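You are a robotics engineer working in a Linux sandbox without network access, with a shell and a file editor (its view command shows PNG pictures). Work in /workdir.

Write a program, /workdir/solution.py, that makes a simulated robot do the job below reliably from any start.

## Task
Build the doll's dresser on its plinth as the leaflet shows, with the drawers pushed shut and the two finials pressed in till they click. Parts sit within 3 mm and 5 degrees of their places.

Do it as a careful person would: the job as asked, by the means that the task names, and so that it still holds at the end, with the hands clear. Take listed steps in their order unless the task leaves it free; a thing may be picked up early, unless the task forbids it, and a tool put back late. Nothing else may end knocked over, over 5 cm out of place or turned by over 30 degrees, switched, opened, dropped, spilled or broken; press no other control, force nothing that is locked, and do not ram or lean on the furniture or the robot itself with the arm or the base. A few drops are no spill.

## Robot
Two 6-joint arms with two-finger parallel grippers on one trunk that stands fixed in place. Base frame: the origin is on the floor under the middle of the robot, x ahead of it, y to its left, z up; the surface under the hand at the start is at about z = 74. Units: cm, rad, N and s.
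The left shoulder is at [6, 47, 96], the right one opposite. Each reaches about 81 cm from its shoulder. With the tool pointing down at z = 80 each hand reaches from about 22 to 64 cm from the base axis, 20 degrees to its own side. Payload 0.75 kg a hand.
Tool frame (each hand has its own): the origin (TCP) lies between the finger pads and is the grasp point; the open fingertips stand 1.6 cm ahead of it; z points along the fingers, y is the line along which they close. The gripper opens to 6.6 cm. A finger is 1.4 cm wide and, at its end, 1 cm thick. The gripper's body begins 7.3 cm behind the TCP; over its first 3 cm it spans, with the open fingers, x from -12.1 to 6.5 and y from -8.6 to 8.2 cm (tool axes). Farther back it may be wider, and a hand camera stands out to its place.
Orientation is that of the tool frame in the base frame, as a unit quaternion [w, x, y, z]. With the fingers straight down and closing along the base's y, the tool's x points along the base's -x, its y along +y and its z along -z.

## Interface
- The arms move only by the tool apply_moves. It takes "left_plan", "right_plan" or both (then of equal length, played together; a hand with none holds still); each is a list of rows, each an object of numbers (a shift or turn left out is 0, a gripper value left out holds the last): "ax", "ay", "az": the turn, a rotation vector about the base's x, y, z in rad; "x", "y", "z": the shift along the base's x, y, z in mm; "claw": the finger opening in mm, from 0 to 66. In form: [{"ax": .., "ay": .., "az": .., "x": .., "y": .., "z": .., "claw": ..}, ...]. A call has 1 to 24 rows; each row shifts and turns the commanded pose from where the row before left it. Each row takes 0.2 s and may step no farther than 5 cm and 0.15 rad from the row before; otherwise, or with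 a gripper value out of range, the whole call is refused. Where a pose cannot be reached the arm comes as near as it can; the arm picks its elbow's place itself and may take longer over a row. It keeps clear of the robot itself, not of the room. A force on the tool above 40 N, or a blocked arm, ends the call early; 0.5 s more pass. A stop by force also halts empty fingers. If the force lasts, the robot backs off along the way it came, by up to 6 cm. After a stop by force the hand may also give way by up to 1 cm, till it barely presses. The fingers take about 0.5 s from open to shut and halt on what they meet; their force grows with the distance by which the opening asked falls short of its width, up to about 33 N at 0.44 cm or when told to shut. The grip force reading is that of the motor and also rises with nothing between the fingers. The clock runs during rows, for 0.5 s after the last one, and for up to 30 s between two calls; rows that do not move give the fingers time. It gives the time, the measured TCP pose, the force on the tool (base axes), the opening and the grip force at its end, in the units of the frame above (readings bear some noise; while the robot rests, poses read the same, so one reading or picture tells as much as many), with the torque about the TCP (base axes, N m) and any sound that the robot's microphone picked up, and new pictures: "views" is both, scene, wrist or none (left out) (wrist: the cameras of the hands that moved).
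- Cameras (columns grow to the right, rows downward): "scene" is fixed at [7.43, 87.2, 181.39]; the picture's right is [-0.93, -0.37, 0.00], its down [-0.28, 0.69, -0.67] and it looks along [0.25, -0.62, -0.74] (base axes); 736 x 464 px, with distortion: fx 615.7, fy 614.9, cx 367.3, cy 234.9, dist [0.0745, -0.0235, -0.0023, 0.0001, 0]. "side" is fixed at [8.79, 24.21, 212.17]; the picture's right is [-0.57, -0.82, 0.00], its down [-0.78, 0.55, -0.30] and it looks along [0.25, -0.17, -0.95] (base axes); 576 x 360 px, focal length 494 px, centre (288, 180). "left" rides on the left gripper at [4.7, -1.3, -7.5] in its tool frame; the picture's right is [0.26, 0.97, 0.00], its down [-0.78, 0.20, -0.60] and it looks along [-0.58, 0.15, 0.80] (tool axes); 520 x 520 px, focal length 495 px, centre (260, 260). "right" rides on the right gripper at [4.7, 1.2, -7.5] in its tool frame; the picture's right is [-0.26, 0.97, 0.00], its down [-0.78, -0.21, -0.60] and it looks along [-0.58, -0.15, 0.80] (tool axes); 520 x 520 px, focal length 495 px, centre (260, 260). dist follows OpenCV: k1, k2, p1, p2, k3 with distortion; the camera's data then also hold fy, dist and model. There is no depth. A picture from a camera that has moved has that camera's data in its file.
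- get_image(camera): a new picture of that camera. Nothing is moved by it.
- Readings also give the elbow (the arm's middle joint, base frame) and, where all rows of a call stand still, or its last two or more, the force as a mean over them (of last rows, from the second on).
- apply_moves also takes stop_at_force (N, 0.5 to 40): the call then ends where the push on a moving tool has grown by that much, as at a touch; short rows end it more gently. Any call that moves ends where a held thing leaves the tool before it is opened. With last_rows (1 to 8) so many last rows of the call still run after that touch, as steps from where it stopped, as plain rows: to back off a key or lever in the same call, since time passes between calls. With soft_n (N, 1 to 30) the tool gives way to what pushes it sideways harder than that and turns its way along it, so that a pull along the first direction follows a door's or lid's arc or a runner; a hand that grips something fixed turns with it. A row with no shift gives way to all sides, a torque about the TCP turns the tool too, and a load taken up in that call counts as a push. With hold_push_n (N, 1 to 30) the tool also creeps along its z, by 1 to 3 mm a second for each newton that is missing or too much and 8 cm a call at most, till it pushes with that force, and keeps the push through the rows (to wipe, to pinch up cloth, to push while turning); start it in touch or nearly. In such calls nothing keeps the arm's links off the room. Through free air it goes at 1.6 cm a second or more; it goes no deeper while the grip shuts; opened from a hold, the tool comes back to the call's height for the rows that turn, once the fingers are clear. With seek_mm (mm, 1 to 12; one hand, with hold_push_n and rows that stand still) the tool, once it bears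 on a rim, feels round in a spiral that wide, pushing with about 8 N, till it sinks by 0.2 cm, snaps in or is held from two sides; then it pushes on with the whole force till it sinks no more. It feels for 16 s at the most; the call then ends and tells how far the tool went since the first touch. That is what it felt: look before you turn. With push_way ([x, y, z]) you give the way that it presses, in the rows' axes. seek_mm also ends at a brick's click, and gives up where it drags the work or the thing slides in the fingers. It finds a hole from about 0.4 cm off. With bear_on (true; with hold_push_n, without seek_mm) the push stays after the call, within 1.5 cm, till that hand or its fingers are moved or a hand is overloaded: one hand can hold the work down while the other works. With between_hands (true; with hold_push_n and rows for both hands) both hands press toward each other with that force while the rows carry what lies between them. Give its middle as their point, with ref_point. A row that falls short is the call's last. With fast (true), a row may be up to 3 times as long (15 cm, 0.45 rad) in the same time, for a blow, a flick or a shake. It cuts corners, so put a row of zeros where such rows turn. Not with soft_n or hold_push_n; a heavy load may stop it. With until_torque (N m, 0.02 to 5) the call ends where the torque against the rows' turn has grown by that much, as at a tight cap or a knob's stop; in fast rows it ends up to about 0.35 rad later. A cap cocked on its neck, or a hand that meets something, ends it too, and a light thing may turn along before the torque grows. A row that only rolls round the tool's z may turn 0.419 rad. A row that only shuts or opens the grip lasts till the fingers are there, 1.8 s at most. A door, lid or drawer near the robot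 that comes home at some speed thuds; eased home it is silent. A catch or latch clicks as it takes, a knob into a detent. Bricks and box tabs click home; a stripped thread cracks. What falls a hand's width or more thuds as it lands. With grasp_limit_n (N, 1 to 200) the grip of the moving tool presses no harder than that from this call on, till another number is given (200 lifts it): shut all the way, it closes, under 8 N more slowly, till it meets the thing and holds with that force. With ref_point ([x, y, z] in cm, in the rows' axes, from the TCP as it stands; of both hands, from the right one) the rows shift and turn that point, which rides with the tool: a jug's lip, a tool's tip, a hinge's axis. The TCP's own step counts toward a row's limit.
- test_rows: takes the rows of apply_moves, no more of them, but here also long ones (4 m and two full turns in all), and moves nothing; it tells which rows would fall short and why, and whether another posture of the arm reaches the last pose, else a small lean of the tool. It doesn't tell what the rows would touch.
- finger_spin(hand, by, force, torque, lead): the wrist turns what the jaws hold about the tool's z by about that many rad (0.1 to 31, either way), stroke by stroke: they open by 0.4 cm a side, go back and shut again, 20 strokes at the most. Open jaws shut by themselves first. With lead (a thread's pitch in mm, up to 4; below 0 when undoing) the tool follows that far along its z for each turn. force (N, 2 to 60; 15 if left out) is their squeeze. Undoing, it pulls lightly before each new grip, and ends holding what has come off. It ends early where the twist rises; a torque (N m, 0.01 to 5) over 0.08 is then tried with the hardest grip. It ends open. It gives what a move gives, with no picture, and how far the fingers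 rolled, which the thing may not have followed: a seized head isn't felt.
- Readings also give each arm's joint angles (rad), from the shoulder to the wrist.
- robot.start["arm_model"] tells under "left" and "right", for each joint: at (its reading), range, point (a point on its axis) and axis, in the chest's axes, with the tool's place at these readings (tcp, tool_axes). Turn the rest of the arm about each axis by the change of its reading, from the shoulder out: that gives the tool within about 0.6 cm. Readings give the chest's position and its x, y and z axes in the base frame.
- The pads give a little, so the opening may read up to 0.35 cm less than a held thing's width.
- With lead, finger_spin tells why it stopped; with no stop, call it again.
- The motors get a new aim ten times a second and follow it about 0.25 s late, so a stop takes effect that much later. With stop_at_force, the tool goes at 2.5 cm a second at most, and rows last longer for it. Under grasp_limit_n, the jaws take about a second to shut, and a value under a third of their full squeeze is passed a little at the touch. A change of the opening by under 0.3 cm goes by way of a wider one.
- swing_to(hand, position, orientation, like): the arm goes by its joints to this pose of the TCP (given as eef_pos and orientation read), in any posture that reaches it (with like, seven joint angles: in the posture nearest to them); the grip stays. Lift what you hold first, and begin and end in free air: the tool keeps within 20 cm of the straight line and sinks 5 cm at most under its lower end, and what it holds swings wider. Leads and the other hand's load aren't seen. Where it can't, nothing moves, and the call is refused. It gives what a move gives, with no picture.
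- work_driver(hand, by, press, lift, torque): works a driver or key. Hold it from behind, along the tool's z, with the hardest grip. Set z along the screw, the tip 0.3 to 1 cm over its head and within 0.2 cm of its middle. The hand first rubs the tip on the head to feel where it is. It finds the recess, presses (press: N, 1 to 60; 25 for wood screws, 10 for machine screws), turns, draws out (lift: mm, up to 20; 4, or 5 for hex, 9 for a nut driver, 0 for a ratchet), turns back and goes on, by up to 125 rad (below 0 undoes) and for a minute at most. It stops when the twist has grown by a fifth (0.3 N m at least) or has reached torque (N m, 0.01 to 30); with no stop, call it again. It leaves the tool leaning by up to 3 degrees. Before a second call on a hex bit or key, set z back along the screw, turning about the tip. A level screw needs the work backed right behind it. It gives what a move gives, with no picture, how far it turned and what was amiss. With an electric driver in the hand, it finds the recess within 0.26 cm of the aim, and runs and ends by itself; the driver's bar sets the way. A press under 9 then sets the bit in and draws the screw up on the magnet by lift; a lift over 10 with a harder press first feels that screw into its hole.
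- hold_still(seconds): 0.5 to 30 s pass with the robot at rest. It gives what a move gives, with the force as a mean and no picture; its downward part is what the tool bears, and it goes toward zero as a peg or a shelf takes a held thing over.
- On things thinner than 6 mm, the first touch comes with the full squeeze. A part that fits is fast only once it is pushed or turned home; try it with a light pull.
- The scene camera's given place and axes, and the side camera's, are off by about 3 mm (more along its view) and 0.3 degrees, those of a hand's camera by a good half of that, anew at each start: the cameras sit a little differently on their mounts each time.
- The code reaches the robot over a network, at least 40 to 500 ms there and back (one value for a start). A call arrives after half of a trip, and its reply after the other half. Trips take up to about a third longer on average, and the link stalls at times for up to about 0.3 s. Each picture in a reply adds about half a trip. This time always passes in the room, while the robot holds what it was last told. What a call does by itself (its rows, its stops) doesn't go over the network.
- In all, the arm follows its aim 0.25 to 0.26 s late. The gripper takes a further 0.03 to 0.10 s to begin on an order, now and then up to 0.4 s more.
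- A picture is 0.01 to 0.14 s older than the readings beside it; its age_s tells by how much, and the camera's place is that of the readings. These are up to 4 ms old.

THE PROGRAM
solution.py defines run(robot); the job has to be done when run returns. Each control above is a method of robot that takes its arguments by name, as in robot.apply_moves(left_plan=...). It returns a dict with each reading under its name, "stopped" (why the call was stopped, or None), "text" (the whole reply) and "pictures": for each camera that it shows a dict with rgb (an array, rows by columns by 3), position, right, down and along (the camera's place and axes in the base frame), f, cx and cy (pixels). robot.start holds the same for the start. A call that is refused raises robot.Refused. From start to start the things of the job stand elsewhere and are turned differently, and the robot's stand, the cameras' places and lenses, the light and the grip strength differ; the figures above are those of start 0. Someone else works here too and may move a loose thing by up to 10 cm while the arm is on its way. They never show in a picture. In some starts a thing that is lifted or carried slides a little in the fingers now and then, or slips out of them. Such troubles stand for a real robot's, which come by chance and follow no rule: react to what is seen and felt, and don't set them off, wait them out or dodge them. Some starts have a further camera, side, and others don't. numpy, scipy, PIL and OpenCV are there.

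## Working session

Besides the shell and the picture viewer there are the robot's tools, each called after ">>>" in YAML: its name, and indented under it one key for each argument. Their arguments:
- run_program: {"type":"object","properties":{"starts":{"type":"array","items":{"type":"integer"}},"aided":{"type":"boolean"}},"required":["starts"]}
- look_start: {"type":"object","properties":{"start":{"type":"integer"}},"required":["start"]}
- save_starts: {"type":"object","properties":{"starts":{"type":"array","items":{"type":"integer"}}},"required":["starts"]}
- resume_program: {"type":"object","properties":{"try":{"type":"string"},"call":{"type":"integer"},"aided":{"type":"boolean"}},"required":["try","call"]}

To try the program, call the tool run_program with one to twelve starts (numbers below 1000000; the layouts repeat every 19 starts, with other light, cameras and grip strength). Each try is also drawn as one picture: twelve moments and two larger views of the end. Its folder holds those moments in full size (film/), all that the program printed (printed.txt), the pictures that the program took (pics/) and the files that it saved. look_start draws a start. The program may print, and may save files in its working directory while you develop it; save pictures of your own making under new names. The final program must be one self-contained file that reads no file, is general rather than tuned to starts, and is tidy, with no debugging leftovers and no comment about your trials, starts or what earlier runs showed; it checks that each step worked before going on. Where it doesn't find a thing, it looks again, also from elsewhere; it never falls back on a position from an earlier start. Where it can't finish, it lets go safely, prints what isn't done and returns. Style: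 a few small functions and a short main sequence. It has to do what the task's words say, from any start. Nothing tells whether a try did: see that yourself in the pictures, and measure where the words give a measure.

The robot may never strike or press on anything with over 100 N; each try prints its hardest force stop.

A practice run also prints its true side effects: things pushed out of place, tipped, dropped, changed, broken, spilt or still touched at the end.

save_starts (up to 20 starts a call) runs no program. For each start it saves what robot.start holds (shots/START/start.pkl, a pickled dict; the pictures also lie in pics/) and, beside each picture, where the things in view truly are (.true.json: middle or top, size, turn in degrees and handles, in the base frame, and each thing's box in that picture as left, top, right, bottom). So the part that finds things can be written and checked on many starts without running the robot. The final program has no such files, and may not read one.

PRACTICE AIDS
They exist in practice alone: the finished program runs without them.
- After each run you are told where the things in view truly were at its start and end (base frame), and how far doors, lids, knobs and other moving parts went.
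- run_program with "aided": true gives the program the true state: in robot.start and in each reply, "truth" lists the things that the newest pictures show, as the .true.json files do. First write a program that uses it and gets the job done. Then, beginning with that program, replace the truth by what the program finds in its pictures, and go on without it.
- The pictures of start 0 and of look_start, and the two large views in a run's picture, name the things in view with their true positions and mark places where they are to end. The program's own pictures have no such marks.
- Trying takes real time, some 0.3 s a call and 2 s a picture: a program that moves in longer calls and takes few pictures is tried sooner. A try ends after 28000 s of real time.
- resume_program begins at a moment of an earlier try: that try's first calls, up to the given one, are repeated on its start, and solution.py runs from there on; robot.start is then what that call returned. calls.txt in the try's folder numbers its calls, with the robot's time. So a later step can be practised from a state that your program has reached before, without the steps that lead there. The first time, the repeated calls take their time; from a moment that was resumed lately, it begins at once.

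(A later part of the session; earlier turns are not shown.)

```bash
cd /workdir && cat src/e_vision.py src/f_cell.py
```

```text
# ---------------------------------------------------------------- seeing

Drawing = collections.namedtuple("Drawing", "near face colours normals owners hidden")
Edges = collections.namedtuple("Edges", "owner point normal tints contrast clarity width")
HUE_FIRST = np.eye(3) - .6 / 3


def camera_pose(picture):
    axes = Rotation.from_matrix(np.array([picture[k] for k in ("right", "down", "along")]).T)
    return pose(picture["position"], axes.as_matrix())


class View:
    """A picture without distortion, and the camera (a Thing) that took it."""

    def __init__(self, picture, camera):
        self.rgb, self.camera, self.f = picture["rgb"], camera, picture["f"]
        self.centre = np.array([picture["cx"], picture["cy"]]) - .5
        if "dist" in picture:
            lens = [np.array([(self.f, 0, self.centre[0]), (0, fy, self.centre[1]), (0, 0, 1)])
                    for fy in (picture["fy"], self.f)]
            self.rgb = cv2.undistort(self.rgb, lens[0], np.array(picture["dist"]), None, lens[1])
        self.size = np.array(self.rgb.shape[1::-1])

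    def halved(self):
        rgb = cv2.resize(self.rgb, None, fx=.5, fy=.5, interpolation=cv2.INTER_AREA)
        return View(dict(rgb=rgb, f=self.f / 2, **dict(zip(("cx", "cy"), (self.centre + .5) / 2))), self.camera)

    def pixels(self, local):
        return local[..., :2] / local[..., 2:] * self.f + self.centre

    def project(self, points):
        return self.pixels(place(inv(self.camera.where), points))

    def on_plane(self, pixel, height):
        """Where the ray through a pixel meets a level plane."""
        C = self.camera.where
        ray = C[:3, :3] @ np.append((pixel - self.centre) / self.f, 1)
        return C[:3, 3] + ray * (height - C[2, 3]) / ray[2]


def before_lens(corners, nearest=1.5):
    if corners[:, 2].min() > nearest:
        return corners
    kept = []
    for a, b in zip(corners, np.roll(corners, -1, 0)):
        kept += [a] if a[2] > nearest else []
        kept += [a + (b - a) * (nearest - a[2]) / (b[2] - a[2])] if (a[2] > nearest) != (b[2] > nearest) else []
    return np.reshape(kept, (-1, 3))


def draw(view, things):
    """Which face each pixel should show (0: none), its inverse depth, and where the robot is in the way."""
    near, face = np.zeros(view.size[::-1], np.float32), np.zeros(view.size[::-1], np.int32)
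    u, v = [((np.arange(n) - c) / view.f).astype(np.float32) for n, c in zip(view.size, view.centre)]
    colours, facing, owners = [np.full((1, 3), np.nan)], [np.zeros((1, 3))], [-1]
    for index, thing in enumerate(things):
        shape, M = thing.shape, inv(view.camera.where) @ thing.where
        normals, first = shape.normals @ M[:3, :3].T, len(owners)
        offsets = (normals * place(M, shape.anchors)).sum(1)
        colours.append(shape.colours * (.6 + .4 * shape.normals @ thing.where[2, :3]).clip(.35)[:, None])
        facing.append(normals)
        owners += [index] * len(normals)
        corners = place(M, shape.starts)
        if (corners[:, :2] > corners[:, 2:] * (u[-1], v[-1])).all(0).any() or \
                (corners[:, :2] < corners[:, 2:] * (u[0], v[0])).all(0).any():
            continue
        for i in np.flatnonzero(offsets < -1e-6):
            rings = [view.pixels(r) for r in (before_lens(place(M, r)) for r in shape.rings[i]) if len(r) > 2]
            if not rings:
                continue
            (x0, y0), (x1, y1) = np.clip([rings[0].min(0), rings[0].max(0) + 2], 0, view.size).astype(int)
            if x1 > x0 and y1 > y0:
                outline = [np.round((r - (x0, y0)) * 16).astype(np.int32) for r in rings]
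                inside = cv2.fillPoly(np.zeros((y1 - y0, x1 - x0), np.uint8), outline, 1, shift=4)
                a, b, c = (normals[i] / offsets[i]).astype(np.float32)
                plane = a * u[x0:x1] + (b * v[y0:y1, None] + c)
                front = (inside > 0) & (plane > near[y0:y1, x0:x1])
                near[y0:y1, x0:x1][front], face[y0:y1, x0:x1][front] = plane[front], first + i
    owners = np.array(owners)
    robot = np.array([is_robot(thing) for thing in things] + [False])[owners][face]
    hidden = cv2.dilate(robot.astype(np.uint8), np.ones((11, 11))) > 0
    return Drawing(near, face, np.vstack(colours), np.vstack(facing), owners, hidden)


def is_robot(thing):
    return thing.holder is not None and thing.doubt is None


def tint(rgb):
    """Colour without brightness, as two numbers."""
    r, g, b = np.moveaxis(np.log(np.float32(rgb) + 12), -1, 0)
    return np.stack([r - g, (r + g) / 2 - b], -1)


def edge_samples(view, shape, M):
    """Points along the edges of a shape that stands at M before the camera, about 5 pixels apart,
    with the number of the edge that each lies on."""
    ends = [view.pixels(np.maximum(place(M, end), (-np.inf, -np.inf, 5))) for end in (shape.starts, shape.ends)]
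    counts = np.clip(norm(ends[1] - ends[0], axis=1) / 5 + .6, 0, 150).astype(int)
    edge = np.repeat(np.arange(len(counts)), counts)
    share = (np.arange(len(edge)) - np.repeat(np.cumsum(counts) - counts, counts) + .5) / counts[edge]
    return shape.starts[edge] + share[:, None] * (shape.ends - shape.starts)[edge], edge


def visible_edges(view, things):
    """Points on the things' edges that the view should show, with the colours on their two sides.
    Inside corners are left out, as shadows blur them."""
    drawing, found = draw(view, things), []
    for index, thing in enumerate(things):
        if is_robot(thing) or thing.name == "table":
            continue
        shape, M = thing.shape, inv(view.camera.where) @ thing.where
        points, edge = edge_samples(view, shape, M)
        local = place(M, points)
        at = view.pixels(np.maximum(local, (-np.inf, -np.inf, 1)))
        keep = (local[:, 2] > 2) & (at > 5).all(1) & (at < view.size - 6).all(1)
        points, edge, local, at = points[keep], edge[keep], local[keep], at[keep]
        along = unit(shape.ends - shape.starts)[edge] @ M[:3, :3].T
        normal = unit(view.pixels(local + .01 * along) - at)[:, ::-1] * (-1, 1)
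        far_in, inner, outer, far_out = [tuple(np.round(at + d * normal).astype(int).T[::-1])
                                         for d in (-2.5, -1.5, 1.5, 2.7)]
        own, beyond = shape.face_of[edge] + np.argmax(drawing.owners == index), drawing.face[outer]
        keep = (drawing.face[far_in] == own) & (drawing.face[inner] == own) & ~drawing.hidden[inner]
        keep &= (beyond != own) & (beyond == drawing.face[far_out]) & (drawing.near[outer] * (local[:, 2] - .25) < 1)
        keep &= ((drawing.normals[own] * drawing.normals[beyond]).sum(1) < .8) \
            | (drawing.near[outer] * (local[:, 2] + .4) < 1) \
            | (norm(unit(drawing.colours[own]) - unit(drawing.colours[beyond]), axis=1) > .03)
        rays = np.c_[(np.transpose(far_out[::-1]) - view.centre) / view.f, np.ones(len(own))]
        keep &= ((rays - drawing.near[far_out][:, None] * local) * drawing.normals[own]).sum(1) < 1e-5
        found.append([a[keep] for a in (np.full(len(edge), index), points, at, normal, np.c_[own, beyond])])
    owner, points, at, normals, faces = map(np.concatenate, zip(*found))
    across = at[:, None, None] + np.multiply.outer((-1, 1), np.arange(3, 20))[..., None] * normals[:, None, None]
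    across = np.clip(np.round(across).astype(int), 0, view.size - 1)
    widths = 3 + np.cumprod(drawing.face[across[..., 1], across[..., 0]] == faces[..., None], 2).sum(2).min(1)
    rays = unit(np.c_[(at - view.centre) / view.f, np.ones(len(at))])
    glancing = (drawing.normals[faces] * rays[:, None]).sum(2, keepdims=True) > -.15
    sides = np.where(glancing, np.nan, drawing.colours[faces])
    cast = (tint(view.rgb[::4, ::4]) - tint(drawing.colours)[drawing.face[::4, ::4]])[~drawing.hidden[::4, ::4]]
    tints = tint(sides) + np.nanmedian(np.vstack([cast, (0, 0)]), axis=0).clip(-.15, .15)
    contrast = np.nan_to_num(np.log((sides[:, 1] + 12) / (sides[:, 0] + 12))) @ HUE_FIRST
    hued = norm(tints[:, 0] - tints[:, 1], axis=1) > .2
    clarity = np.where(hued, 1, np.clip(2 * norm(contrast, axis=1), .12, .6))
    return Edges(owner, points, normals, tints, contrast, clarity, np.where(hued, np.inf, widths))


def edge_points(things, edges):
    poses = np.array([thing.where for thing in things])[edges.owner]
    return (poses[:, :3, :3] @ edges.point[..., None])[..., 0] + poses[:, :3, 3]


def match(view, things, edges, radius):
    """For each edge point the best fitting edge of the picture within radius pixels, and its strength."""
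    if not len(edges.owner):
        return np.zeros((0, 2)), np.zeros(0)
    at, steps = view.project(edge_points(things, edges)), np.arange(-radius - 2.5, radius + 2.51, .5)
    grid = np.float32(at[:, None] + steps[:, None] * edges.normal[:, None])
    smooth = cv2.GaussianBlur(np.float32(view.rgb), (0, 0), max(.7, radius / 10))
    colours = cv2.remap(smooth, grid, None, cv2.INTER_LINEAR, borderMode=cv2.BORDER_REPLICATE)
    change = (colours[:, 2:] - colours[:, :-2])[:, 3:-3]
    likeness = (unit(change / (colours[:, 4:-4] + 12) @ HUE_FIRST) * unit(edges.contrast)[:, None]).sum(2)
    clarity = edges.clarity[:, None]
    strength = norm(change, axis=2) * (clarity * np.maximum(likeness, 0) ** 2 + .3 * (1 - clarity))
    tints = tint(colours)
    leeway = .07 + .2 * np.square(edges.tints).sum(2)
    off_colour = sum(np.nan_to_num(np.square(side - edges.tints[:, [k]]).sum(2) / leeway[:, [k]])
                     for k, side in enumerate((tints[:, :-10], tints[:, 10:])))
    before, here, after, offsets = strength[:, :-2], strength[:, 1:-1], strength[:, 2:], steps[5:-5]
    trust = np.maximum(np.exp(-off_colour), .1) * np.clip((here - 2) / 20, 0, 1.5)
    merit = ((here >= before) & (here > after)) * trust * np.exp(-(offsets / radius) ** 2)
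    best = np.arange(len(at)), merit.argmax(1)
    between = .25 * (before - after)[best] / np.minimum((before + after - 2 * here)[best], -1e-6)
    offset = offsets[best[1]] + np.clip(between, -.5, .5)
    return at + offset[:, None] * edges.normal, (merit[best] > 0) * (edges.width >= radius) * np.minimum(trust[best], 1)


def misses_and_slopes(view, things, edges, targets, free):
    """How far in pixels each edge point lies off its match, and how that changes with each free number."""
    points, C = edge_points(things, edges), view.camera.where
    local = place(inv(C), points)
    miss = ((targets - view.pixels(local)) * edges.normal).sum(1)
    slope = np.c_[edges.normal, -(edges.normal * local[:, :2]).sum(1) / local[:, 2]] * view.f / local[:, 2:] @ C[:3, :3].T
    columns = []
    for body in free:
        carries = np.array([body in (thing, thing.holder) for thing in things], float)[edges.owner]
        carries -= body in (view.camera, view.camera.holder)
        columns.append(carries[:, None] * np.c_[slope, np.cross(points - body.where[:3, 3], slope)] @ body.twists())
    return miss, np.hstack(columns)


def fit(views, things, free, rounds=((14, 9), (6, 4), (3,))):
    """Moves the free arms, cameras and things, within their doubts, till their edges lie on the pictures'.
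    Gives the doubts that remain."""
    prior, cuts = block_diag(*[inv(body.doubt) for body in free]), np.cumsum([len(body.doubt) for body in free])
    for radii in rounds:
        outlines = [visible_edges(view, things) for view in views]
        for radius in radii:
            matches = [match(view, things, edges, radius) for view, edges in zip(views, outlines)]
            for _ in range(3):
                weight, pull = prior.copy(), -prior @ np.concatenate([body.from_home() for body in free])
                tally = np.zeros((2, len(things)))
                for view, edges, (targets, strength) in zip(views, outlines, matches):
                    miss, slopes = misses_and_slopes(view, things, edges, targets, free)
                    weighted = slopes.T * (strength / (1 + (miss / (radius / 5)) ** 2) / max(2, radius / 3) ** 2)
                    weight, pull = weight + weighted @ slopes, pull + weighted @ miss
                    hits = (abs(miss) < 1.3) & (strength > .05)
                    tally += [np.bincount(edges.owner, edges.clarity * counted, len(things)) for counted in (1, hits)]
                for body, step in zip(free, np.split(np.linalg.solve(weight, pull), cuts)):
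                    body.nudge(step)
    for thing, counts in zip(things, tally.T):
        thing.edges_in_view, thing.edges_found = counts
    doubts = inv(weight)
    return [doubts[end - len(body.doubt):end, end - len(body.doubt):end] for body, end in zip(free, cuts)]


def rough_aim(view, things, body):
    """The step of body, which carries the camera, that best lays a blurred drawing on the picture."""
    def detail(rgb):
        small = np.log(cv2.resize(rgb.astype(np.float32), None, fx=.5, fy=.5, interpolation=cv2.INTER_AREA) + 20)
        return cv2.GaussianBlur(small, (0, 0), .8) - cv2.GaussianBlur(small, (0, 0), 4)

    half, C = view.halved(), view.camera.where
    drawing = draw(half, things)
    riding = np.array([thing.holder is body for thing in things] + [False])[drawing.owners][drawing.face]
    usable = cv2.erode(np.uint8(~(drawing.hidden | riding))[::2, ::2], np.ones((5, 5)))[..., None]
    expected = detail(np.nan_to_num(drawing.colours, nan=150)[drawing.face]) * usable
    actual = cv2.copyMakeBorder(detail(half.rgb) * usable, *[20] * 4, cv2.BORDER_CONSTANT)
    twists, ahead = body.twists(), C[:3, 3] + 30 * C[:3, 2] - body.where[:3, 3]
    slide = C[:3, :2].T @ (twists[:3] + np.cross(twists[3:].T, ahead).T) * -view.f / 4 / 30
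    slopes = np.vstack([slide, np.degrees(C[:3, 2] @ twists[3:])])
    doubt = slopes @ body.doubt @ slopes.T + np.eye(3) * .3
    shifts, options = np.moveaxis(np.mgrid[-20:21, -20:21][::-1], 0, -1), []
    for roll in np.linspace(-2.4, 2.4, 9) * np.sqrt(doubt[2, 2]):
        rolled = cv2.warpAffine(expected, cv2.getRotationMatrix2D(tuple(half.centre / 2), roll, 1), expected.shape[1::-1])
        change = np.dstack([shifts, np.full(shifts.shape[:2], roll)])
        merit = cv2.matchTemplate(actual, rolled, cv2.TM_CCORR) * np.exp(-(change @ inv(doubt) * change).sum(2) / 80)
        options.append((merit.max(), *change.reshape(-1, 3)[merit.argmax()]))
    return body.doubt @ slopes.T @ inv(doubt) @ max(options)[1:]


# ---------------------------------------------------------------- finding things

RESTS = [turn(X, a) for a in (0, 180, 90, -90)] + [turn(Y, a) for a in (90, -90)]


def resting_poses(shape, yaw_step):
    """The ways in which a part can lie on the mat, at the origin."""
    for rest in RESTS:
        corners = place(rest, shape.starts)
        height = -corners[:, 2].min()
        foot = np.ptp(corners[corners[:, 2] < .05 - height], axis=0)
        if foot[:2].max() > height and (foot[:2].min() > height or np.ptp(corners[:, 2]) < 1.5):
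            yield from (shift(z=height) @ turn(Z, yaw) @ rest for yaw in range(0, 360, yaw_step))


def on_mat(point, margin=0):
    return (abs(point[..., :2] - (-6, 0)) < np.add((15, 34), margin)).all()


class Misfit:
    """Where a view shows other colours than the known things should give, and what would explain that."""

    def __init__(self, view, things):
        self.view = view.halved()
        self.drawing = draw(self.view, things)
        self.actual, expected = tint(self.view.rgb), tint(self.drawing.colours)[self.drawing.face]
        self.usable = (self.drawing.face > 0) & ~self.drawing.hidden
        for name in ("mat", "table"):
            ground = self.usable & np.isin(self.drawing.owners[self.drawing.face], [i for i, t in enumerate(things) if t.name == name])
            if ground.sum() > 2000:
                expected[ground] += np.median((self.actual - expected)[ground], axis=0).clip(-.25, .25)
        self.error = np.where(self.usable, np.minimum(np.square(self.actual - expected).sum(2), .25), 0)

    def spots(self):
        """The middles of the patches on or near the mat that are not explained, the largest first."""
        patches = cv2.morphologyEx(np.uint8(self.error > .06), cv2.MORPH_OPEN, np.ones((4, 4)))
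        _, _, stats, middles = cv2.connectedComponentsWithStats(patches)
        return [middles[i] for i in np.argsort(-stats[1:, 4]) + 1
                if stats[i, 4] > 40 and on_mat(self.view.on_plane(middles[i], 0), (2, 12))]

    def best_near(self, name, T, reach):
        """How much a part explains at best when slid from T by up to reach pixels, and its pose then."""
        drawing = draw(self.view, [Thing(name, T)])
        shown = np.uint8((drawing.face > 0) & ((drawing.near > .9 * self.drawing.near) | self.drawing.hidden))
        x, y, width, height = cv2.boundingRect(shown)
        if not width:
            return 0, T
        tints, gain = np.round(tint(drawing.colours)[drawing.face[y:y + height, x:x + width]] * 3), 0
        shown, window = shown[y:y + height, x:x + width] > 0, np.s_[y:y + height + 2 * reach, x:x + width + 2 * reach]
        for kind in np.unique(tints[shown], axis=0):
            mask = shown & (tints == kind).all(2)
            colour = tint(drawing.colours)[drawing.face[y:y + height, x:x + width][mask]].mean(0)
            after = np.minimum(np.square(self.actual - colour).sum(2) * .5, .25) * self.usable
            gain = gain + cv2.matchTemplate(np.pad(np.float32(self.error - after), reach)[window], np.float32(mask), cv2.TM_CCORR)
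        pixel = self.view.project(T[:3, 3]) + np.array(np.unravel_index(gain.argmax(), gain.shape))[::-1] - reach
        return gain.max(), pose(self.view.on_plane(pixel, T[2, 3]), T[:3, :3])


def find_kit(picture):
    """The kit's frame in the robot's, from the green mat and what is fixed on it, or None."""
    given, height = camera_pose(picture), 76.5
    view = View(picture, Thing("camera", given))
    grid = np.moveaxis(np.mgrid[0:110:.5, -80:80:.5, height:height + 1][..., 0], 0, -1)
    from_above = cv2.remap(view.rgb, np.float32(view.project(grid)), None, cv2.INTER_LINEAR)
    redness, yellowness = np.moveaxis(tint(from_above), -1, 0)
    green = np.float32((redness < -.12) & (yellowness > -.12) & (from_above[..., 1] > 35))
    outline, options = np.moveaxis(np.mgrid[-42:42:.5, -42:42:.5, 0:1][..., 0], 0, -1), []
    for yaw in range(-45, 46):
        beyond = (abs(place(shift(6) @ turn(Z, -yaw), outline.reshape(-1, 3))[:, :2]) - (15, 34)).max(1)
        fits = cv2.matchTemplate(green, np.float32((beyond < 0) - 1. * ((beyond > 0) & (beyond < 3))).reshape(168, 168), cv2.TM_CCORR)
        options.append((fits.max(), yaw, *np.unravel_index(fits.argmax(), fits.shape)))
    _, yaw, row, column = max(options)
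    view.camera.expect(inv(shift(*grid[row + 84, column + 84]) @ turn(Z, yaw)) @ given, spread(2, 2, 2, .01, .01, .03))
    things = [Thing(name, np.eye(4)) for name in ("mat", "table")] + [Thing(name, shift(*at)) for name, *at in HOLDERS]
    fit([view], things, [view.camera], ((8, 6), (4, 3), (3,)))
    kit = given @ inv(view.camera.pose)
    if sum(thing.edges_found - .4 * thing.edges_in_view for thing in things) > 0:
        return pose(kit[:3, 3], rotation(Z, np.arctan2(kit[1, 0], kit[0, 0])))


class Cell:
    """The arms and all that is known to be around them."""

    def __init__(self, robot, kit):
        self.robot, self.setbacks, self.views = robot, 0, []
        self.arms = [Arm(robot, name, kit) for name in ("left", "right")]
        self.fixtures = [Thing(name, np.eye(4)) for name in ("mat", "table")]
        self.keep_off = [Thing("platform", inv(kit)), Thing("leaflet", shift(11, 0, -1.8) @ turn(Y, 30))]
        self.parts = [Thing(name, shift(*at), IN_HOLDER) for name, *at in HOLDERS]
        self.parts[0].goal, self.parts[0].doubt = self.parts[0].pose, IN_PLACE

    @property
    def lost(self):
        return sorted(KIT - collections.Counter(part.name for part in self.parts))

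    @property
    def held(self):
        return [part for part in self.parts if part.holder]

    @property
    def open_steps(self):
        return [step for step in STEPS if not self.built(step)]

    def built(self, step):
        return next((part for part in self.parts if np.array_equal(part.goal, step.goal)), None)

    def other(self, arm):
        return self.arms[arm is self.arms[0]]

    def load(self, arm):
        return next((part for part in self.parts if part.holder is arm), None)

    def scenery(self, but=None):
        return self.fixtures + [part for part in self.parts if part is not but] + [p for arm in self.arms for p in arm.parts()]

    def obstacles(self, but=None):
        return self.fixtures + self.keep_off + [part for part in self.parts if part is not but and not part.holder]

    def photo(self, arm):
        return View(self.robot.get_image(camera=arm.name)["pictures"][arm.name], arm.camera)

    def look(self, *arms):
        """Corrects the arms and the parts by new pictures of these arms' cameras."""
        self.study([self.photo(arm) for arm in arms])

    def study(self, views):
        self.views = views
        for view in views:
            view.camera.holder.nudge(rough_aim(view, self.scenery(), view.camera.holder))
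        for arm, doubt in zip(self.arms, fit(views, self.scenery(), self.arms + self.parts)):
            arm.home, arm.doubt = arm.error, doubt + .02 * DRIFT
        for view in views:
            self.tell_colours(view)

    def tell_colours(self, view):
        """Names each loose drawer by the colour that its front has shown so far."""
        things, (redness, yellowness) = self.scenery(), np.moveaxis(tint(view.rgb), -1, 0)
        drawing, votes = draw(view, things), np.int8(redness > .55) - (yellowness < -.3)
        for index, part in enumerate(things):
            if part.name in DRAWERS and part.goal is None and part.seen:
                front = np.flatnonzero(drawing.owners == index)[:6]
                part.redness += votes[np.isin(drawing.face, front) & ~drawing.hidden].sum()
                part.name = DRAWERS[int(part.redness < 0)] if abs(part.redness) > 20 else part.name

    def calibrate(self, view):
        """Finds how a hand's camera sits on its mount, by the fingertips in its picture."""
        fingers = view.camera.holder.parts()
        fingers[0].doubt = fingers[1].doubt = IN_PLACE
        view.camera.doubt, = fit([view], fingers, [view.camera], ((16, 10), (6, 4), (3,)))

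    def fitting(self, views, candidates, but=None):
        """Those candidates whose edges can be laid on the pictures', the best first."""
        for part in candidates:
            fit(views, self.scenery(but) + [part], [part], ((10, 6), (4, 3)))
        return sorted([part for part in candidates if part.clearly_seen], key=lambda part: -part.merit)

    def resting_at(self, view, spot, height):
        """Where a point lies that is seen at a spot and is so high above the dresser, the mat or the table."""
        for part in sorted([part for part in self.parts if part.goal is not None], key=lambda part: -part.goal[2, 3]):
            at = view.on_plane(spot, part.goal[2, 3] + part.shape.high[2] + height)
            if part.shape.high[2] < 1 and (abs(at - part.goal[:3, 3]) < part.shape.high)[:2].all():
                return at
        at = view.on_plane(spot, height)
        return at if on_mat(at) else view.on_plane(spot, height - 1.8)

    def identify(self, view, misfit, spot):
        """The lost part that explains a spot of the picture, in its holder, in the dresser or lying anyhow."""
        berths = [(name, shift(*at)) for name, *at in HOLDERS] + [(step.name, step.goal) for step in STEPS]
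        for upright in (True, False):
            options = [(*misfit.best_near(name, T, 1), name) for name, T in berths if name in self.lost]
            for name in self.lost:
                for T in [T for T in resting_poses(SHAPES[name], 20) if (T[2, 2] > .9) == upright]:
                    T = pose(self.resting_at(misfit.view, spot, T[2, 3]), T[:3, :3])
                    options.append((*misfit.best_near(name, T, 20), name))
            options.sort(key=lambda option: -option[0])
            candidates = [Thing(name, T, ON_MAT) for gain, T, name in options[:5] if gain > 5]
            found = [(misfit.best_near(part.name, part.pose, 1)[0], part) for part in self.fitting([view], candidates)
                     if not any(part.overlaps(known) for known in self.parts)]
            gain, part = max(found, key=lambda pair: pair[0], default=(0, None))
            if gain > 5:
                return part

    def search(self, view):
        """Looks in one picture for the lost parts."""
        tried = []
        while self.lost and len(tried) < 6:
            misfit = Misfit(view, self.scenery())
            spots = [spot for spot in misfit.spots() if all(norm(spot - old) > 12 for old in tried)]
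            if not spots:
                return
            tried.append(spots[0])
            part = self.identify(view, misfit, spots[0])
            if part:
                part.home = part.pose
                self.parts.append(part)
                self.tell_colours(view)

    def seek(self, parts):
        """Takes parts for lost, and looks for them in the last pictures."""
        self.parts = [part for part in self.parts if part not in parts]
        for view in self.views if parts else ():
            self.search(view)
```

```bash
cd /workdir && cat src/g_room.py src/h_plan.py
```

```text
# ---------------------------------------------------------------- keeping clear

BODY_BALLS = np.array([*[(-.4, y, -8.6, 2.9) for y in (-6, -3, 0, 3, 6)], (-9, 0, -11.3, 4), (-5, 0, -11.5, 2.6),
                       (-1, 0, -12, 3.8), (0, 0, -16, 3.8), (0, 0, -20, 4)])
FINGER_BALLS = np.array([(.3, .25, 1, .8), (.15, .85, -.7, 1.3), (-.1, 1.5, -3.1, 2.2), (-.2, 1.7, -5.6, 2.7)])
FINGER_POINTS = np.vstack([np.linspace(*finger_ring(z)[pair], 3 + 2 * (z < 0)) for pair in ([0, 1], [2, 3])
                           for z in (1.64, 1.25, .8, .3, -.2, -.75, -1.3, -1.9, -2.5, -3.2, -4, -4.8)])


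def on_both_fingers(rows, opening):
    """Points or balls of one finger, for both fingers at each opening."""
    half = np.asarray(opening, float)[..., None, None] / 2 * np.eye(rows.shape[1])[1]
    return np.concatenate([rows + half, (rows + half) * (1, -1, 1, 1)[:rows.shape[1]]], -2)


def hand_balls(arm, T, opening, fingers=FINGER_BALLS):
    """The middles and radii of balls that cover the hand at each tool pose."""
    body = np.vstack([BODY_BALLS, (5.3, 1.4 * arm.sign, -8.2, 1.5)])
    balls = np.concatenate([np.broadcast_to(body, (len(T), *body.shape)),
                            on_both_fingers(fingers, np.broadcast_to(opening, len(T)))], 1)
    return place(T, balls[..., :3]), balls[0, :, 3]


def link_balls(places):
    shoulder, elbow, wrist = places[:, 1], places[:, 2], places[:, 4]
    balls = [shoulder + k * (elbow - shoulder) for k in (.35, .55, .8, 1)] + [elbow + k * (wrist - elbow) for k in np.arange(1, 7) / 7]
    return np.stack(balls, 1), np.array([6] * 4 + [4.5] * 6)


def arm_balls(arm, q, opening, **fingers):
    _, places, T = arm.chain(np.reshape(q, (-1, 6)))
    (hand, hand_radii), (links, link_radii) = hand_balls(arm, T, opening, **fingers), link_balls(places)
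    return np.concatenate([hand, links], 1), np.r_[hand_radii, link_radii]


def ball_gaps(first, second):
    """The gap between each set of balls of the first and each of the second."""
    (a, a_radii), (b, b_radii) = first, second
    flat_a, flat_b = np.float32(a.reshape(-1, 3)), np.float32(b.reshape(-1, 3))
    squares = np.square(flat_a).sum(1)[:, None] + np.square(flat_b).sum(1) - 2 * flat_a @ flat_b.T
    distances = np.sqrt(np.maximum(squares, 0)).reshape(*a.shape[:2], *b.shape[:2])
    return ((distances - np.float32(b_radii)).min(3) - a_radii[:, None]).min(1)


def room(points, radii, things, far=3):
    """For each set of balls, the gap to the nearest of the things' boxes."""
    radii, flat = np.broadcast_to(radii, points.shape[:2]).ravel(), np.float32(points.reshape(-1, 3))
    gaps, axes = np.full(len(flat), float(far)), flat.T.copy()
    for thing in things:
        corners, near = place(thing.where, thing.shape.starts), np.arange(len(flat))
        for axis in (2, 1, 0):
            near = near[abs(axes[axis, near] - (corners[:, axis].max() + corners[:, axis].min()) / 2)
                        < np.ptp(corners[:, axis]) / 2 + far + radii[near]]
        local = place(inv(thing.where), flat[near]).T.copy()
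        for box in thing.shape.boxes if len(near) else ():
            out = abs(local - box.mean(1)[:, None]) - np.diff(box) / 2
            distance = np.sqrt(np.square(np.maximum(out, 0)).sum(0)) + np.minimum(out.max(0), 0)
            gaps[near] = np.minimum(gaps[near], distance - radii[near])
    return gaps.reshape(points.shape[:2]).min(1)


FINE_FINGERS = np.vstack([np.c_[FINGER_POINTS, np.zeros(len(FINGER_POINTS))], FINGER_BALLS[-1:]])


def room_for_arm(arm, q, opening, things):
    """The gap between the arm and the things, or the arm's own links, at each posture."""
    if not len(q):
        return np.zeros(0)
    points, radii = arm_balls(arm, q, opening, fingers=FINE_FINGERS)
    hand, links = points[:, :len(BODY_BALLS) + 1], points[:, -10:-3]
    own = norm(hand[:, :, None] - links[:, None], axis=3) - radii[:hand.shape[1], None] - radii[-10:-3]
    return np.minimum(room(points, radii, things), own.min((1, 2)) + 1)


def strain(q):
    """What a posture costs for being near the joints' limits."""
    margin = np.minimum(q - JOINT_RANGE[0], JOINT_RANGE[1] - q)
    return np.where(margin > 0, 8 * np.square(np.maximum(.35 - margin, 0)), np.inf).sum(-1)


def tightness(gap, least=.03, enough=.6):
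    return np.where(gap < least, np.inf, 2 * np.square(np.maximum(1 - gap / enough, 0)))


def way_through(cell, arm, goal, opening):
    """Joint waypoints from where the arm is to goal that keep clear of everything, or None."""
    load, other, opening = cell.load(arm), cell.other(arm), 0 if opening == 0 else arm.opening
    things = cell.obstacles() + [part for part in cell.parts if part.holder is other]
    in_the_way = arm_balls(other, other.angles, other.opening)

    def gaps(q):
        found = np.minimum(room_for_arm(arm, q, opening, things), ball_gaps(arm_balls(arm, q, opening), in_the_way)[:, 0] - .7)
        return np.minimum(found, room(place(arm.tool(q) @ load.pose, load.shape.points), 0, things)) if load else found

    if not ball_gaps(arm_balls(arm, goal, opening), in_the_way).item() > .7:
        return None
    ends = np.array([arm.angles, goal])
    end_gaps, end_places = np.minimum(gaps(ends), 2), arm.tool(ends)[:, :3, 3]

    def clear(q):
        from_ends = norm(arm.tool(q)[:, None, :3, 3] - end_places, axis=2)
        return gaps(q) > np.minimum((end_gaps - .25 + .2 * from_ends).min(1), 2)

    def sweep(a, b):
        return abs(a - b) @ (55, 55, 40, 15, 20, 8)

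    lifts = [shift(-back, 0, up) for back in (0, 4, 10) for up in (0, 3, 7, 13, 20)][1:]
    near = [arm.solve(np.array([lift @ T for lift in lifts] + [T @ shift(z=-k) for k in (3, 7)])) for T in arm.tool(ends)]
    anywhere = ends[0] + dice.random((80, 1)) * (ends[1] - ends[0]) + dice.normal((0, -.25, .1, 0, 0, 0), .25, (80, 6))
    nodes = np.vstack(near + [anywhere])
    nodes = nodes[np.isfinite(strain(nodes))]
    nodes = np.vstack([ends, nodes[clear(nodes)]])
    lengths, checked = sweep(nodes[:, None], nodes) + 6, set()
    for _ in range(150):
        before = dijkstra(lengths, indices=1, return_predecessors=True)[1]
        if before[0] < 0:
            break
        route = [0]
        while route[-1] != 1:
            route.append(before[route[-1]])
        for a, b in set(zip(route, route[1:])) - checked:
            if not clear(np.linspace(nodes[a], nodes[b], int(lengths[a, b] / 1.3))).all():
                lengths[a, b] = lengths[b, a] = 0
                break
            checked.add((a, b))
        else:
            return nodes[route]


def travel(cell, arm, goal, opening=None):
    """Takes an arm through free air to the joint angles goal."""
    waypoints = way_through(cell, arm, goal, opening)
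    if waypoints is None:
        raise Mishap(f"no free way for the {arm.name} arm")
    pace, path = (2.2, .09) if cell.load(arm) else (3.5, .12), []
    for a, b in zip(waypoints, waypoints[1:]):
        poses = arm.tool(np.linspace(a, b, 9))
        length = sum(abs(step_to(A, B)) for A, B in zip(poses, poses[1:]))
        count = int(1.4 * max(norm(length[:3]) / pace[0], norm(length[3:]) / pace[1], abs(b - a).max() / .2)) + 2
        path += [a + share * (b - a) for share in eased(count)] + [b]
    arm.follow(path, opening=opening)


RESTING = np.array([.3, -.35, 1.9, 0, 1.5, .3])


def go_to_work(cell, arm, poses, opening=None):
    """Takes an arm to the first of the poses in which it will work; an idle other arm makes room first."""
    other, postures = cell.other(arm), arm.solve(np.array(poses))
    if not np.isfinite(postures).all():
        raise Mishap(f"that is out of the {arm.name} arm's reach")
    gap = ball_gaps(arm_balls(arm, postures, OPEN), arm_balls(other, other.angles, OPEN)).min()
    if not cell.load(other) and (gap < 4 or way_through(cell, arm, postures[0], opening) is None):
        travel(cell, other, RESTING)
    travel(cell, arm, postures[0], opening)


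def viewpoint(cell, arm, target, from_side, distances, beside=None):
    """Joint angles from which the arm's camera sees target past the balls beside, preferably from from_side."""
    choices = np.array(list(itertools.product(range(0, 360, 15), range(10, 90, 12), range(0, 360, 45), distances)))
    bearing, rise, roll, distance = choices.T
    cameras = shift(*target) @ turn(Z, bearing) @ turn(Y, 90 + rise) @ turn(Z, roll) @ pose(-distance[:, None] * Z)
    q = arm.solve(cameras @ inv(arm.camera.pose))
    cost = strain(q) + distance / 8 + 2 * norm(cameras[:, :3, 2] + unit(from_side), axis=1) + .3 * abs(np.nan_to_num(q) - arm.angles).sum(1)
    best = np.argsort(cost)[:400]
    best = best[np.isfinite(cost[best])]
    cost = cost[best] + tightness(room_for_arm(arm, q[best], OPEN, cell.obstacles()), 2, 3)
    if beside and len(best):
        cost += tightness(ball_gaps(arm_balls(arm, q[best], OPEN), beside).min(1), 2.5, 6)
        marks = target + 2.5 * np.vstack([0 * Z, np.eye(3), -np.eye(3), 2 * Y, -2 * Y])
        rays = marks[:, None] + np.linspace(.05, .9, 12)[:, None] * (cameras[best, None, None, :3, 3] - marks[:, None])
        blocked = ball_gaps((rays.reshape(-1, 12, 3), np.zeros(12)), (beside[0][:1], beside[1])) < 0
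        cost += 4 * blocked.reshape(len(best), -1).mean(1)
    if not np.isfinite(cost).any():
        raise Mishap(f"no view for the {arm.name} camera")
    return q[best[cost.argmin()]]


# ---------------------------------------------------------------- choosing grips

# Where a part may be pinched: the axis of closing, the width, the places, and what such a grip costs.
PINCHES = {
    "cupboard side": [(Y, .6, itertools.product((-1.4, 0, 1.2), [0], (-2, -1, 1.3, 2.6)), 0),
                      (X, 4.5, itertools.product([0], (-.3, 0, .3), (-1.5, 1.5)), 2)],
    "rack side": [(Y, .6, itertools.product((-.4, .4), [0], (-2.5, .15, 2.6, 3.3)), 0),
                  (X, 2.4, itertools.product([0], (-.3, 0, .3), (-2.5, .15, 2.8)), 2)],
    "drawer shelf": [(X, 4.5, itertools.product([0], (-5.1, -3.2, -2, -1.5, 1.5, 2, 3.2, 5.1), (0, .3)), 0)],
    "worktop": [(X, 5.8, itertools.product([0], range(-6, 7, 2), (-.15, .2)), 0)],
    "cornice": [(X, 3.7, itertools.product([0], range(-6, 7, 2), (-.15, .15)), 0)],
    "plate shelf": [(X, 2.4, itertools.product([0], (-5, 0, 5), (-.3, 0, .3)), 0),
                    (Z, .6, itertools.product([-.65], (-3, -1.5, 0, 1.5, 3), [0]), 0)],
    "back panel": [(X, .5, [*itertools.product([0], (-3.5, 0, 3.5), (-6.5, 6.5)), *itertools.product([0], (-3.5, 3.5), (-3, 3))], 0)],
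    "red drawer": [(Y, 5.5, itertools.product((-1.2, -.6, .6), [0], (-.3, .5)), 0),
                   (X, 4.5, itertools.product([.65], (-1.9, 1.9), (-.3, .5)), .5)],
    "finial": [(Y, 1.4, [(0, 0, .45)], 0)],
}
PINCHES = {name: [(axis, width, list(spots), cost) for axis, width, spots, cost in ways] for name, ways in PINCHES.items()}
PINCHES["blue drawer"] = PINCHES["red drawer"]
PAD = np.array([.33, 0, 1.2])
BACK_OFF, PUT_DOWN_COST, HANDOVER_COST = 3.5, 3, 3

Grips = collections.namedtuple("Grips", "tool width cost")
Berth = collections.namedtuple("Berth", "pose way length")
Leg = collections.namedtuple("Leg", "arm tool width")
Plan = collections.namedtuple("Plan", "cost part leg then")


def clear_of(width):
    return np.minimum(width + 1, OPEN)


def spins(name):
    """The turns about its own axis that leave a part looking the same."""
    return turn(Z, np.arange(0, 360, 20 if name == "finial" else 360))


def skew(name, tool):
    """The turn that would lay the fingers flat on a part, for poses of the tool in the part's frame."""
    return np.cross(tool[..., :3, 1], np.round(tool[..., :3, 1])) * (name != "finial")


@functools.cache
def grips_for(name, askew):
    """The tool's poses in the part's frame at which the fingers can pinch it, squarely or also askew."""
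    found, leans = [], [(np.eye(3), 0)]
    if askew and name == "back panel":
        leans += [(rotation(axis, angle), 3) for axis in (Y, Z) for angle in (-.13, .13)]
    elif askew:
        leans += [(rotation(Z, angle), 2 + 10 * abs(angle)) for angle in (-.3, -.2, -.1, .1, .2, .3)]
    for axis, width, spots, cost in PINCHES[name]:
        for spot, side, angle, (lean, more) in itertools.product(spots, (1, -1), np.radians(range(0, 360, 6)), leans):
            along = rotation(axis, angle) @ np.roll(axis, 1)
            T = pose(spot, lean @ np.c_[np.cross(side * axis, along), side * axis, along]) @ shift(*-PAD)
            found.append((T, width, cost + more + .06 * norm(spot)))
    tool, width, cost = map(np.array, zip(*found))
    in_tool = place(inv(tool), SHAPES[name].points)
    depth = np.where(abs(in_tool[..., 0]) < 2, -in_tool[..., 2], 0).max(1).clip(0)
    return Grips(tool[depth < 4.5], width[depth < 4.5], (cost + .1 * depth)[depth < 4.5])


def grips_and_start(cell, part, berth, askew):
    """The grips on a part, and what each costs each arm to begin with; a held part has its present grip alone."""
    grips, turns = grips_for(part.name, askew), spins(part.name)
    if part.holder:
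        grips = Grips(*[np.concatenate([column, [now]]) for column, now in zip(grips, (inv(part.pose), part.width, 0))])
    present = np.tile(np.arange(len(grips.tool)) == len(grips.tool) - 1, len(turns))
    grips = Grips((turns[:, None] @ grips.tool).reshape(-1, 4, 4), *np.tile(grips[1:], len(turns)))
    if part.holder:
        return grips, {arm: np.where(present & (arm is part.holder), 0, np.inf) for arm in cell.arms}
    return grips, {arm: berth_costs(arm, part.name, berth, grips, cell.obstacles(but=part)) for arm in cell.arms}


def however_spun(part, costs):
    count = len(spins(part.name))
    return {arm: np.tile(cost.reshape(count, -1).min(0), count) for arm, cost in costs.items()}


def berth_costs(arm, name, berth, grips, things=None, among=True, opening=OPEN):
    """What each grip costs for taking a part from a berth or bringing it there; without things, by reach alone."""
    cost, tried = np.full(len(grips.tool), np.inf), np.flatnonzero(np.broadcast_to(among, len(grips.tool)))
    tried = tried[np.isfinite(strain(arm.solve(berth.pose @ grips.tool[tried])))]
    at, width = berth.pose @ grips.tool[tried], grips.width[tried]
    visits = [(at @ shift(z=-BACK_OFF), np.maximum(opening, clear_of(width))), (at @ shift(z=-1.5), clear_of(width)), (at, clear_of(width))]
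    visits += [(shift(*-berth.way * berth.length * share) @ at, width) for share in (.3, .6, 1)]
    q = arm.solve(np.array([T for T, _ in visits]))
    looking_up = np.maximum((at @ arm.camera.pose)[:, 2, 2] + .4, 0)
    cost[tried] = strain(q).max(0) + looking_up + np.where(np.ptp(np.nan_to_num(q), axis=0).max(1) < 1.5, 0, np.inf)
    for k in (2, 0, 5, 1, 3, 4) if things else ():
        left = np.isfinite(cost[tried])
        gaps = room_for_arm(arm, q[k, left], visits[k][1][left], things + [Thing(name, berth.pose)] * (k < 3))
        cost[tried[left]] += tightness(gaps) / 3
    return cost


def free_berths(cell, part, liking):
    """Places on the mat where the part could be laid down, at the three spots with most room and liking."""
    spots = np.array([(x, y, 1) for x in range(-17, 6) for y in range(-31, 32)], float)
    things, berths = cell.obstacles(but=part), []
    holders = SHAPES["mat"].boxes[1:]
    space = norm(np.maximum(abs(spots[:, None] - holders.mean(2)) - np.ptp(holders, axis=2) / 2, 0), axis=2).min(1)
    merit = np.minimum(space, room(spots[:, None], 0, things[2:], 7)) + liking(spots)
    for _ in range(3):
        spot = spots[merit.argmax()]
        merit[norm(spots - spot, axis=1) < 6] = -np.inf
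        for T in resting_poses(part.shape, 30):
            T = shift(*spot[:2]) @ T
            points = place(T, part.shape.points)
            if on_mat(points, -.5) and room(np.maximum(points, (-np.inf, -np.inf, .6))[None], 0, things)[0] > .5:
                berths.append(Berth(T, -Z, 2.5))
    return berths


def handover_costs(giver, taker, grips, given, taken):
    """What it costs for the two hands to hold the part at once, for each pair of grips."""
    balls = [hand_balls(arm, grips.tool[which], clear_of(grips.width[which])) for arm, which in ((giver, given), (taker, taken))]
    facing = grips.tool[given, :3, 2] @ grips.tool[taken, :3, 2].T
    return HANDOVER_COST + tightness(ball_gaps(*balls), 1.2, 3.5) + np.where(facing < .5, abs(facing + .2), np.inf)


def one_more_leg(cell, part, grips, to_go, so_far, berths):
    """The cost to the goal of each arm and grip, if the part is regripped once more, and how that is done."""
    costs = {arm: np.full(len(grips.tool), np.inf) for arm in cell.arms}
    how = {arm: np.full(len(grips.tool), None) for arm in cell.arms}

    def offer(arm, cost, ways):
        for index in np.flatnonzero(cost + grips.cost < costs[arm]):
            costs[arm][index], how[arm][index] = cost[index] + grips.cost[index], ways(index)

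    for giver in cell.arms:
        taker, given = cell.other(giver), np.flatnonzero(np.isfinite(so_far[giver]))
        taken = np.argsort(to_go[taker])[:min(400, np.isfinite(to_go[taker]).sum())]
        if len(given) and len(taken) and part.name != "finial":
            pairs = np.full((len(grips.tool), len(taken)), np.inf)
            for some in np.array_split(given, len(given) // 100 + 1):
                pairs[some] = handover_costs(giver, taker, grips, some, taken) + to_go[taker][taken]
            best = taken[pairs.argmin(1)]
            offer(giver, pairs.min(1), lambda index: Leg(taker, grips.tool[best[index]], grips.width[best[index]]))

    def by_way_of(berth, things):
        downward = (berth.pose @ grips.tool)[:, 2, 2] < -.3
        onward = min((berth_costs(arm, part.name, berth, grips, things, downward & np.isfinite(to_go[arm])) + to_go[arm]).min()
                     for arm in cell.arms)
        return {arm: PUT_DOWN_COST + onward + berth_costs(
            arm, part.name, berth, grips, things, downward & np.isfinite(so_far[arm] + onward)) for arm in cell.arms}

    hopes = [min((cost + so_far[arm]).min() for arm, cost in by_way_of(berth, None).items()) for berth in berths]
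    for k in np.argsort(hopes)[:min(12, np.isfinite(hopes).sum())]:
        for arm, cost in by_way_of(berths[k], cell.obstacles(but=part)).items():
            offer(arm, cost, lambda index: berths[k])
    return costs, how


def way_up(part):
    return Berth(part.where, -Z, max(2.2, 3.5 - place(part.where, part.shape.starts)[:, 2].min()))


def way_out(part, step):
    """The berth in which a part lies: it comes out of the dresser as it went in, and else upward."""
    offset = part.where[:3, 3] - step.goal[:3, 3]
    if norm(np.cross(offset, step.way)) < .8 and -offset @ step.way < step.gates[0]:
        return Berth(part.where, step.way, step.gates[0] + 1 + offset @ step.way)
    return way_up(part)


def plan(cell, part, step, askew=False):
    """The cheapest way of a part to its goal: the grip to begin with, and what to do with it:
    a Leg to hand it over to, a Berth to lay it in, or None to fit it in."""
    grips, so_far = grips_and_start(cell, part, way_out(part, step), askew)
    grips = grips._replace(cost=grips.cost + cell.setbacks * dice.random(len(grips.cost)))
    goal = Berth(shift(*-step.way * step.short) @ step.goal, step.way, step.gates[0] + 1.2 - step.short)
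    off_line = norm(np.cross(place(grips.tool, PAD[None])[:, 0], step.way), axis=1)
    on_edges = (norm(skew(part.name, grips.tool), axis=1) > .06) & (grips.width > 2)
    unsteady = grips.cost + .2 * off_line + 8 * on_edges
    to_go = {arm: unsteady + berth_costs(arm, part.name, goal, grips, cell.obstacles(but=part), opening=0)
             for arm in cell.arms}
    how, options = {arm: np.full(len(grips.tool), None) for arm in cell.arms}, []
    for legs in (1, 2, 3):
        for arm, cost in (to_go if part.holder else however_spun(part, to_go)).items():
            k = (so_far[arm] + cost).argmin()
            options.append(Plan(so_far[arm][k] + cost[k], part, Leg(arm, grips.tool[k], grips.width[k]), how[arm][k]))
        best = min(options, key=lambda option: option.cost)
        if best.cost < 3.5 * legs + 1 or legs == 3:
            return best
        if legs == 1:
            later = however_spun(part, to_go)
            berths = free_berths(cell, part, lambda at: -.15 * np.max([norm(at - arm.base[:3, 3], axis=1) for arm in cell.arms], 0))
        else:
            anyhow = {arm: np.zeros(len(grips.tool)) for arm in cell.arms}
            later = however_spun(part, one_more_leg(cell, part, grips, later, anyhow, berths)[0])
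        to_go, how = one_more_leg(cell, part, grips, later, so_far, berths)


def plan_aside(cell, part):
    """The cheapest way to be rid of a part: laid down, upright if it can be, away from here and from the
    dresser's front, or else let go as it hangs from the fingers, just over the mat."""
    grips, so_far = grips_and_start(cell, part, way_up(part), False)
    berths = free_berths(cell, part, lambda at: np.minimum(abs(at[:, 1]), norm(at - part.where[:3, 3], axis=1)).clip(0, 16) / 2)
    choices = [(4 * (berth.pose[2, 2] < .9), berth) for berth in berths]
    for berth in berths[::3] if part.holder else ():
        axes = (turn(Z, dice.uniform(0, 360)) @ turn(Y, 180) @ part.pose)[:3, :3]
        choices.append((20, berth._replace(pose=pose((*berth.pose[:2, 3], .6 - (part.shape.starts @ axes[2]).min()), axes))))
    options = [Plan(np.inf, part, None, None)]
    for (more, berth), arm in itertools.product(choices, cell.arms):
        cost = more + so_far[arm] + grips.cost + berth_costs(
            arm, part.name, berth, grips, cell.obstacles(but=part), np.isfinite(so_far[arm]))
        options.append(Plan(cost.min(), part, Leg(arm, grips.tool[cost.argmin()], grips.width[cost.argmin()]), berth))
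    return min(options, key=lambda option: option.cost)


def in_the_way(cell, parts, step):
    """A loose thing on the mat without which one of these parts could be brought to its goal."""
    known = cell.parts
    lying = [thing for thing in known if thing.doubt is ON_MAT and thing not in parts]
    for thing in sorted(lying, key=lambda thing: norm(thing.where[:2, 3] - (-8, 0))):
        cell.parts = [part for part in known if part is not thing]
        cost = min(plan(cell, part, step).cost for part in parts)
        cell.parts = known
        if np.isfinite(cost):
            return thing
```

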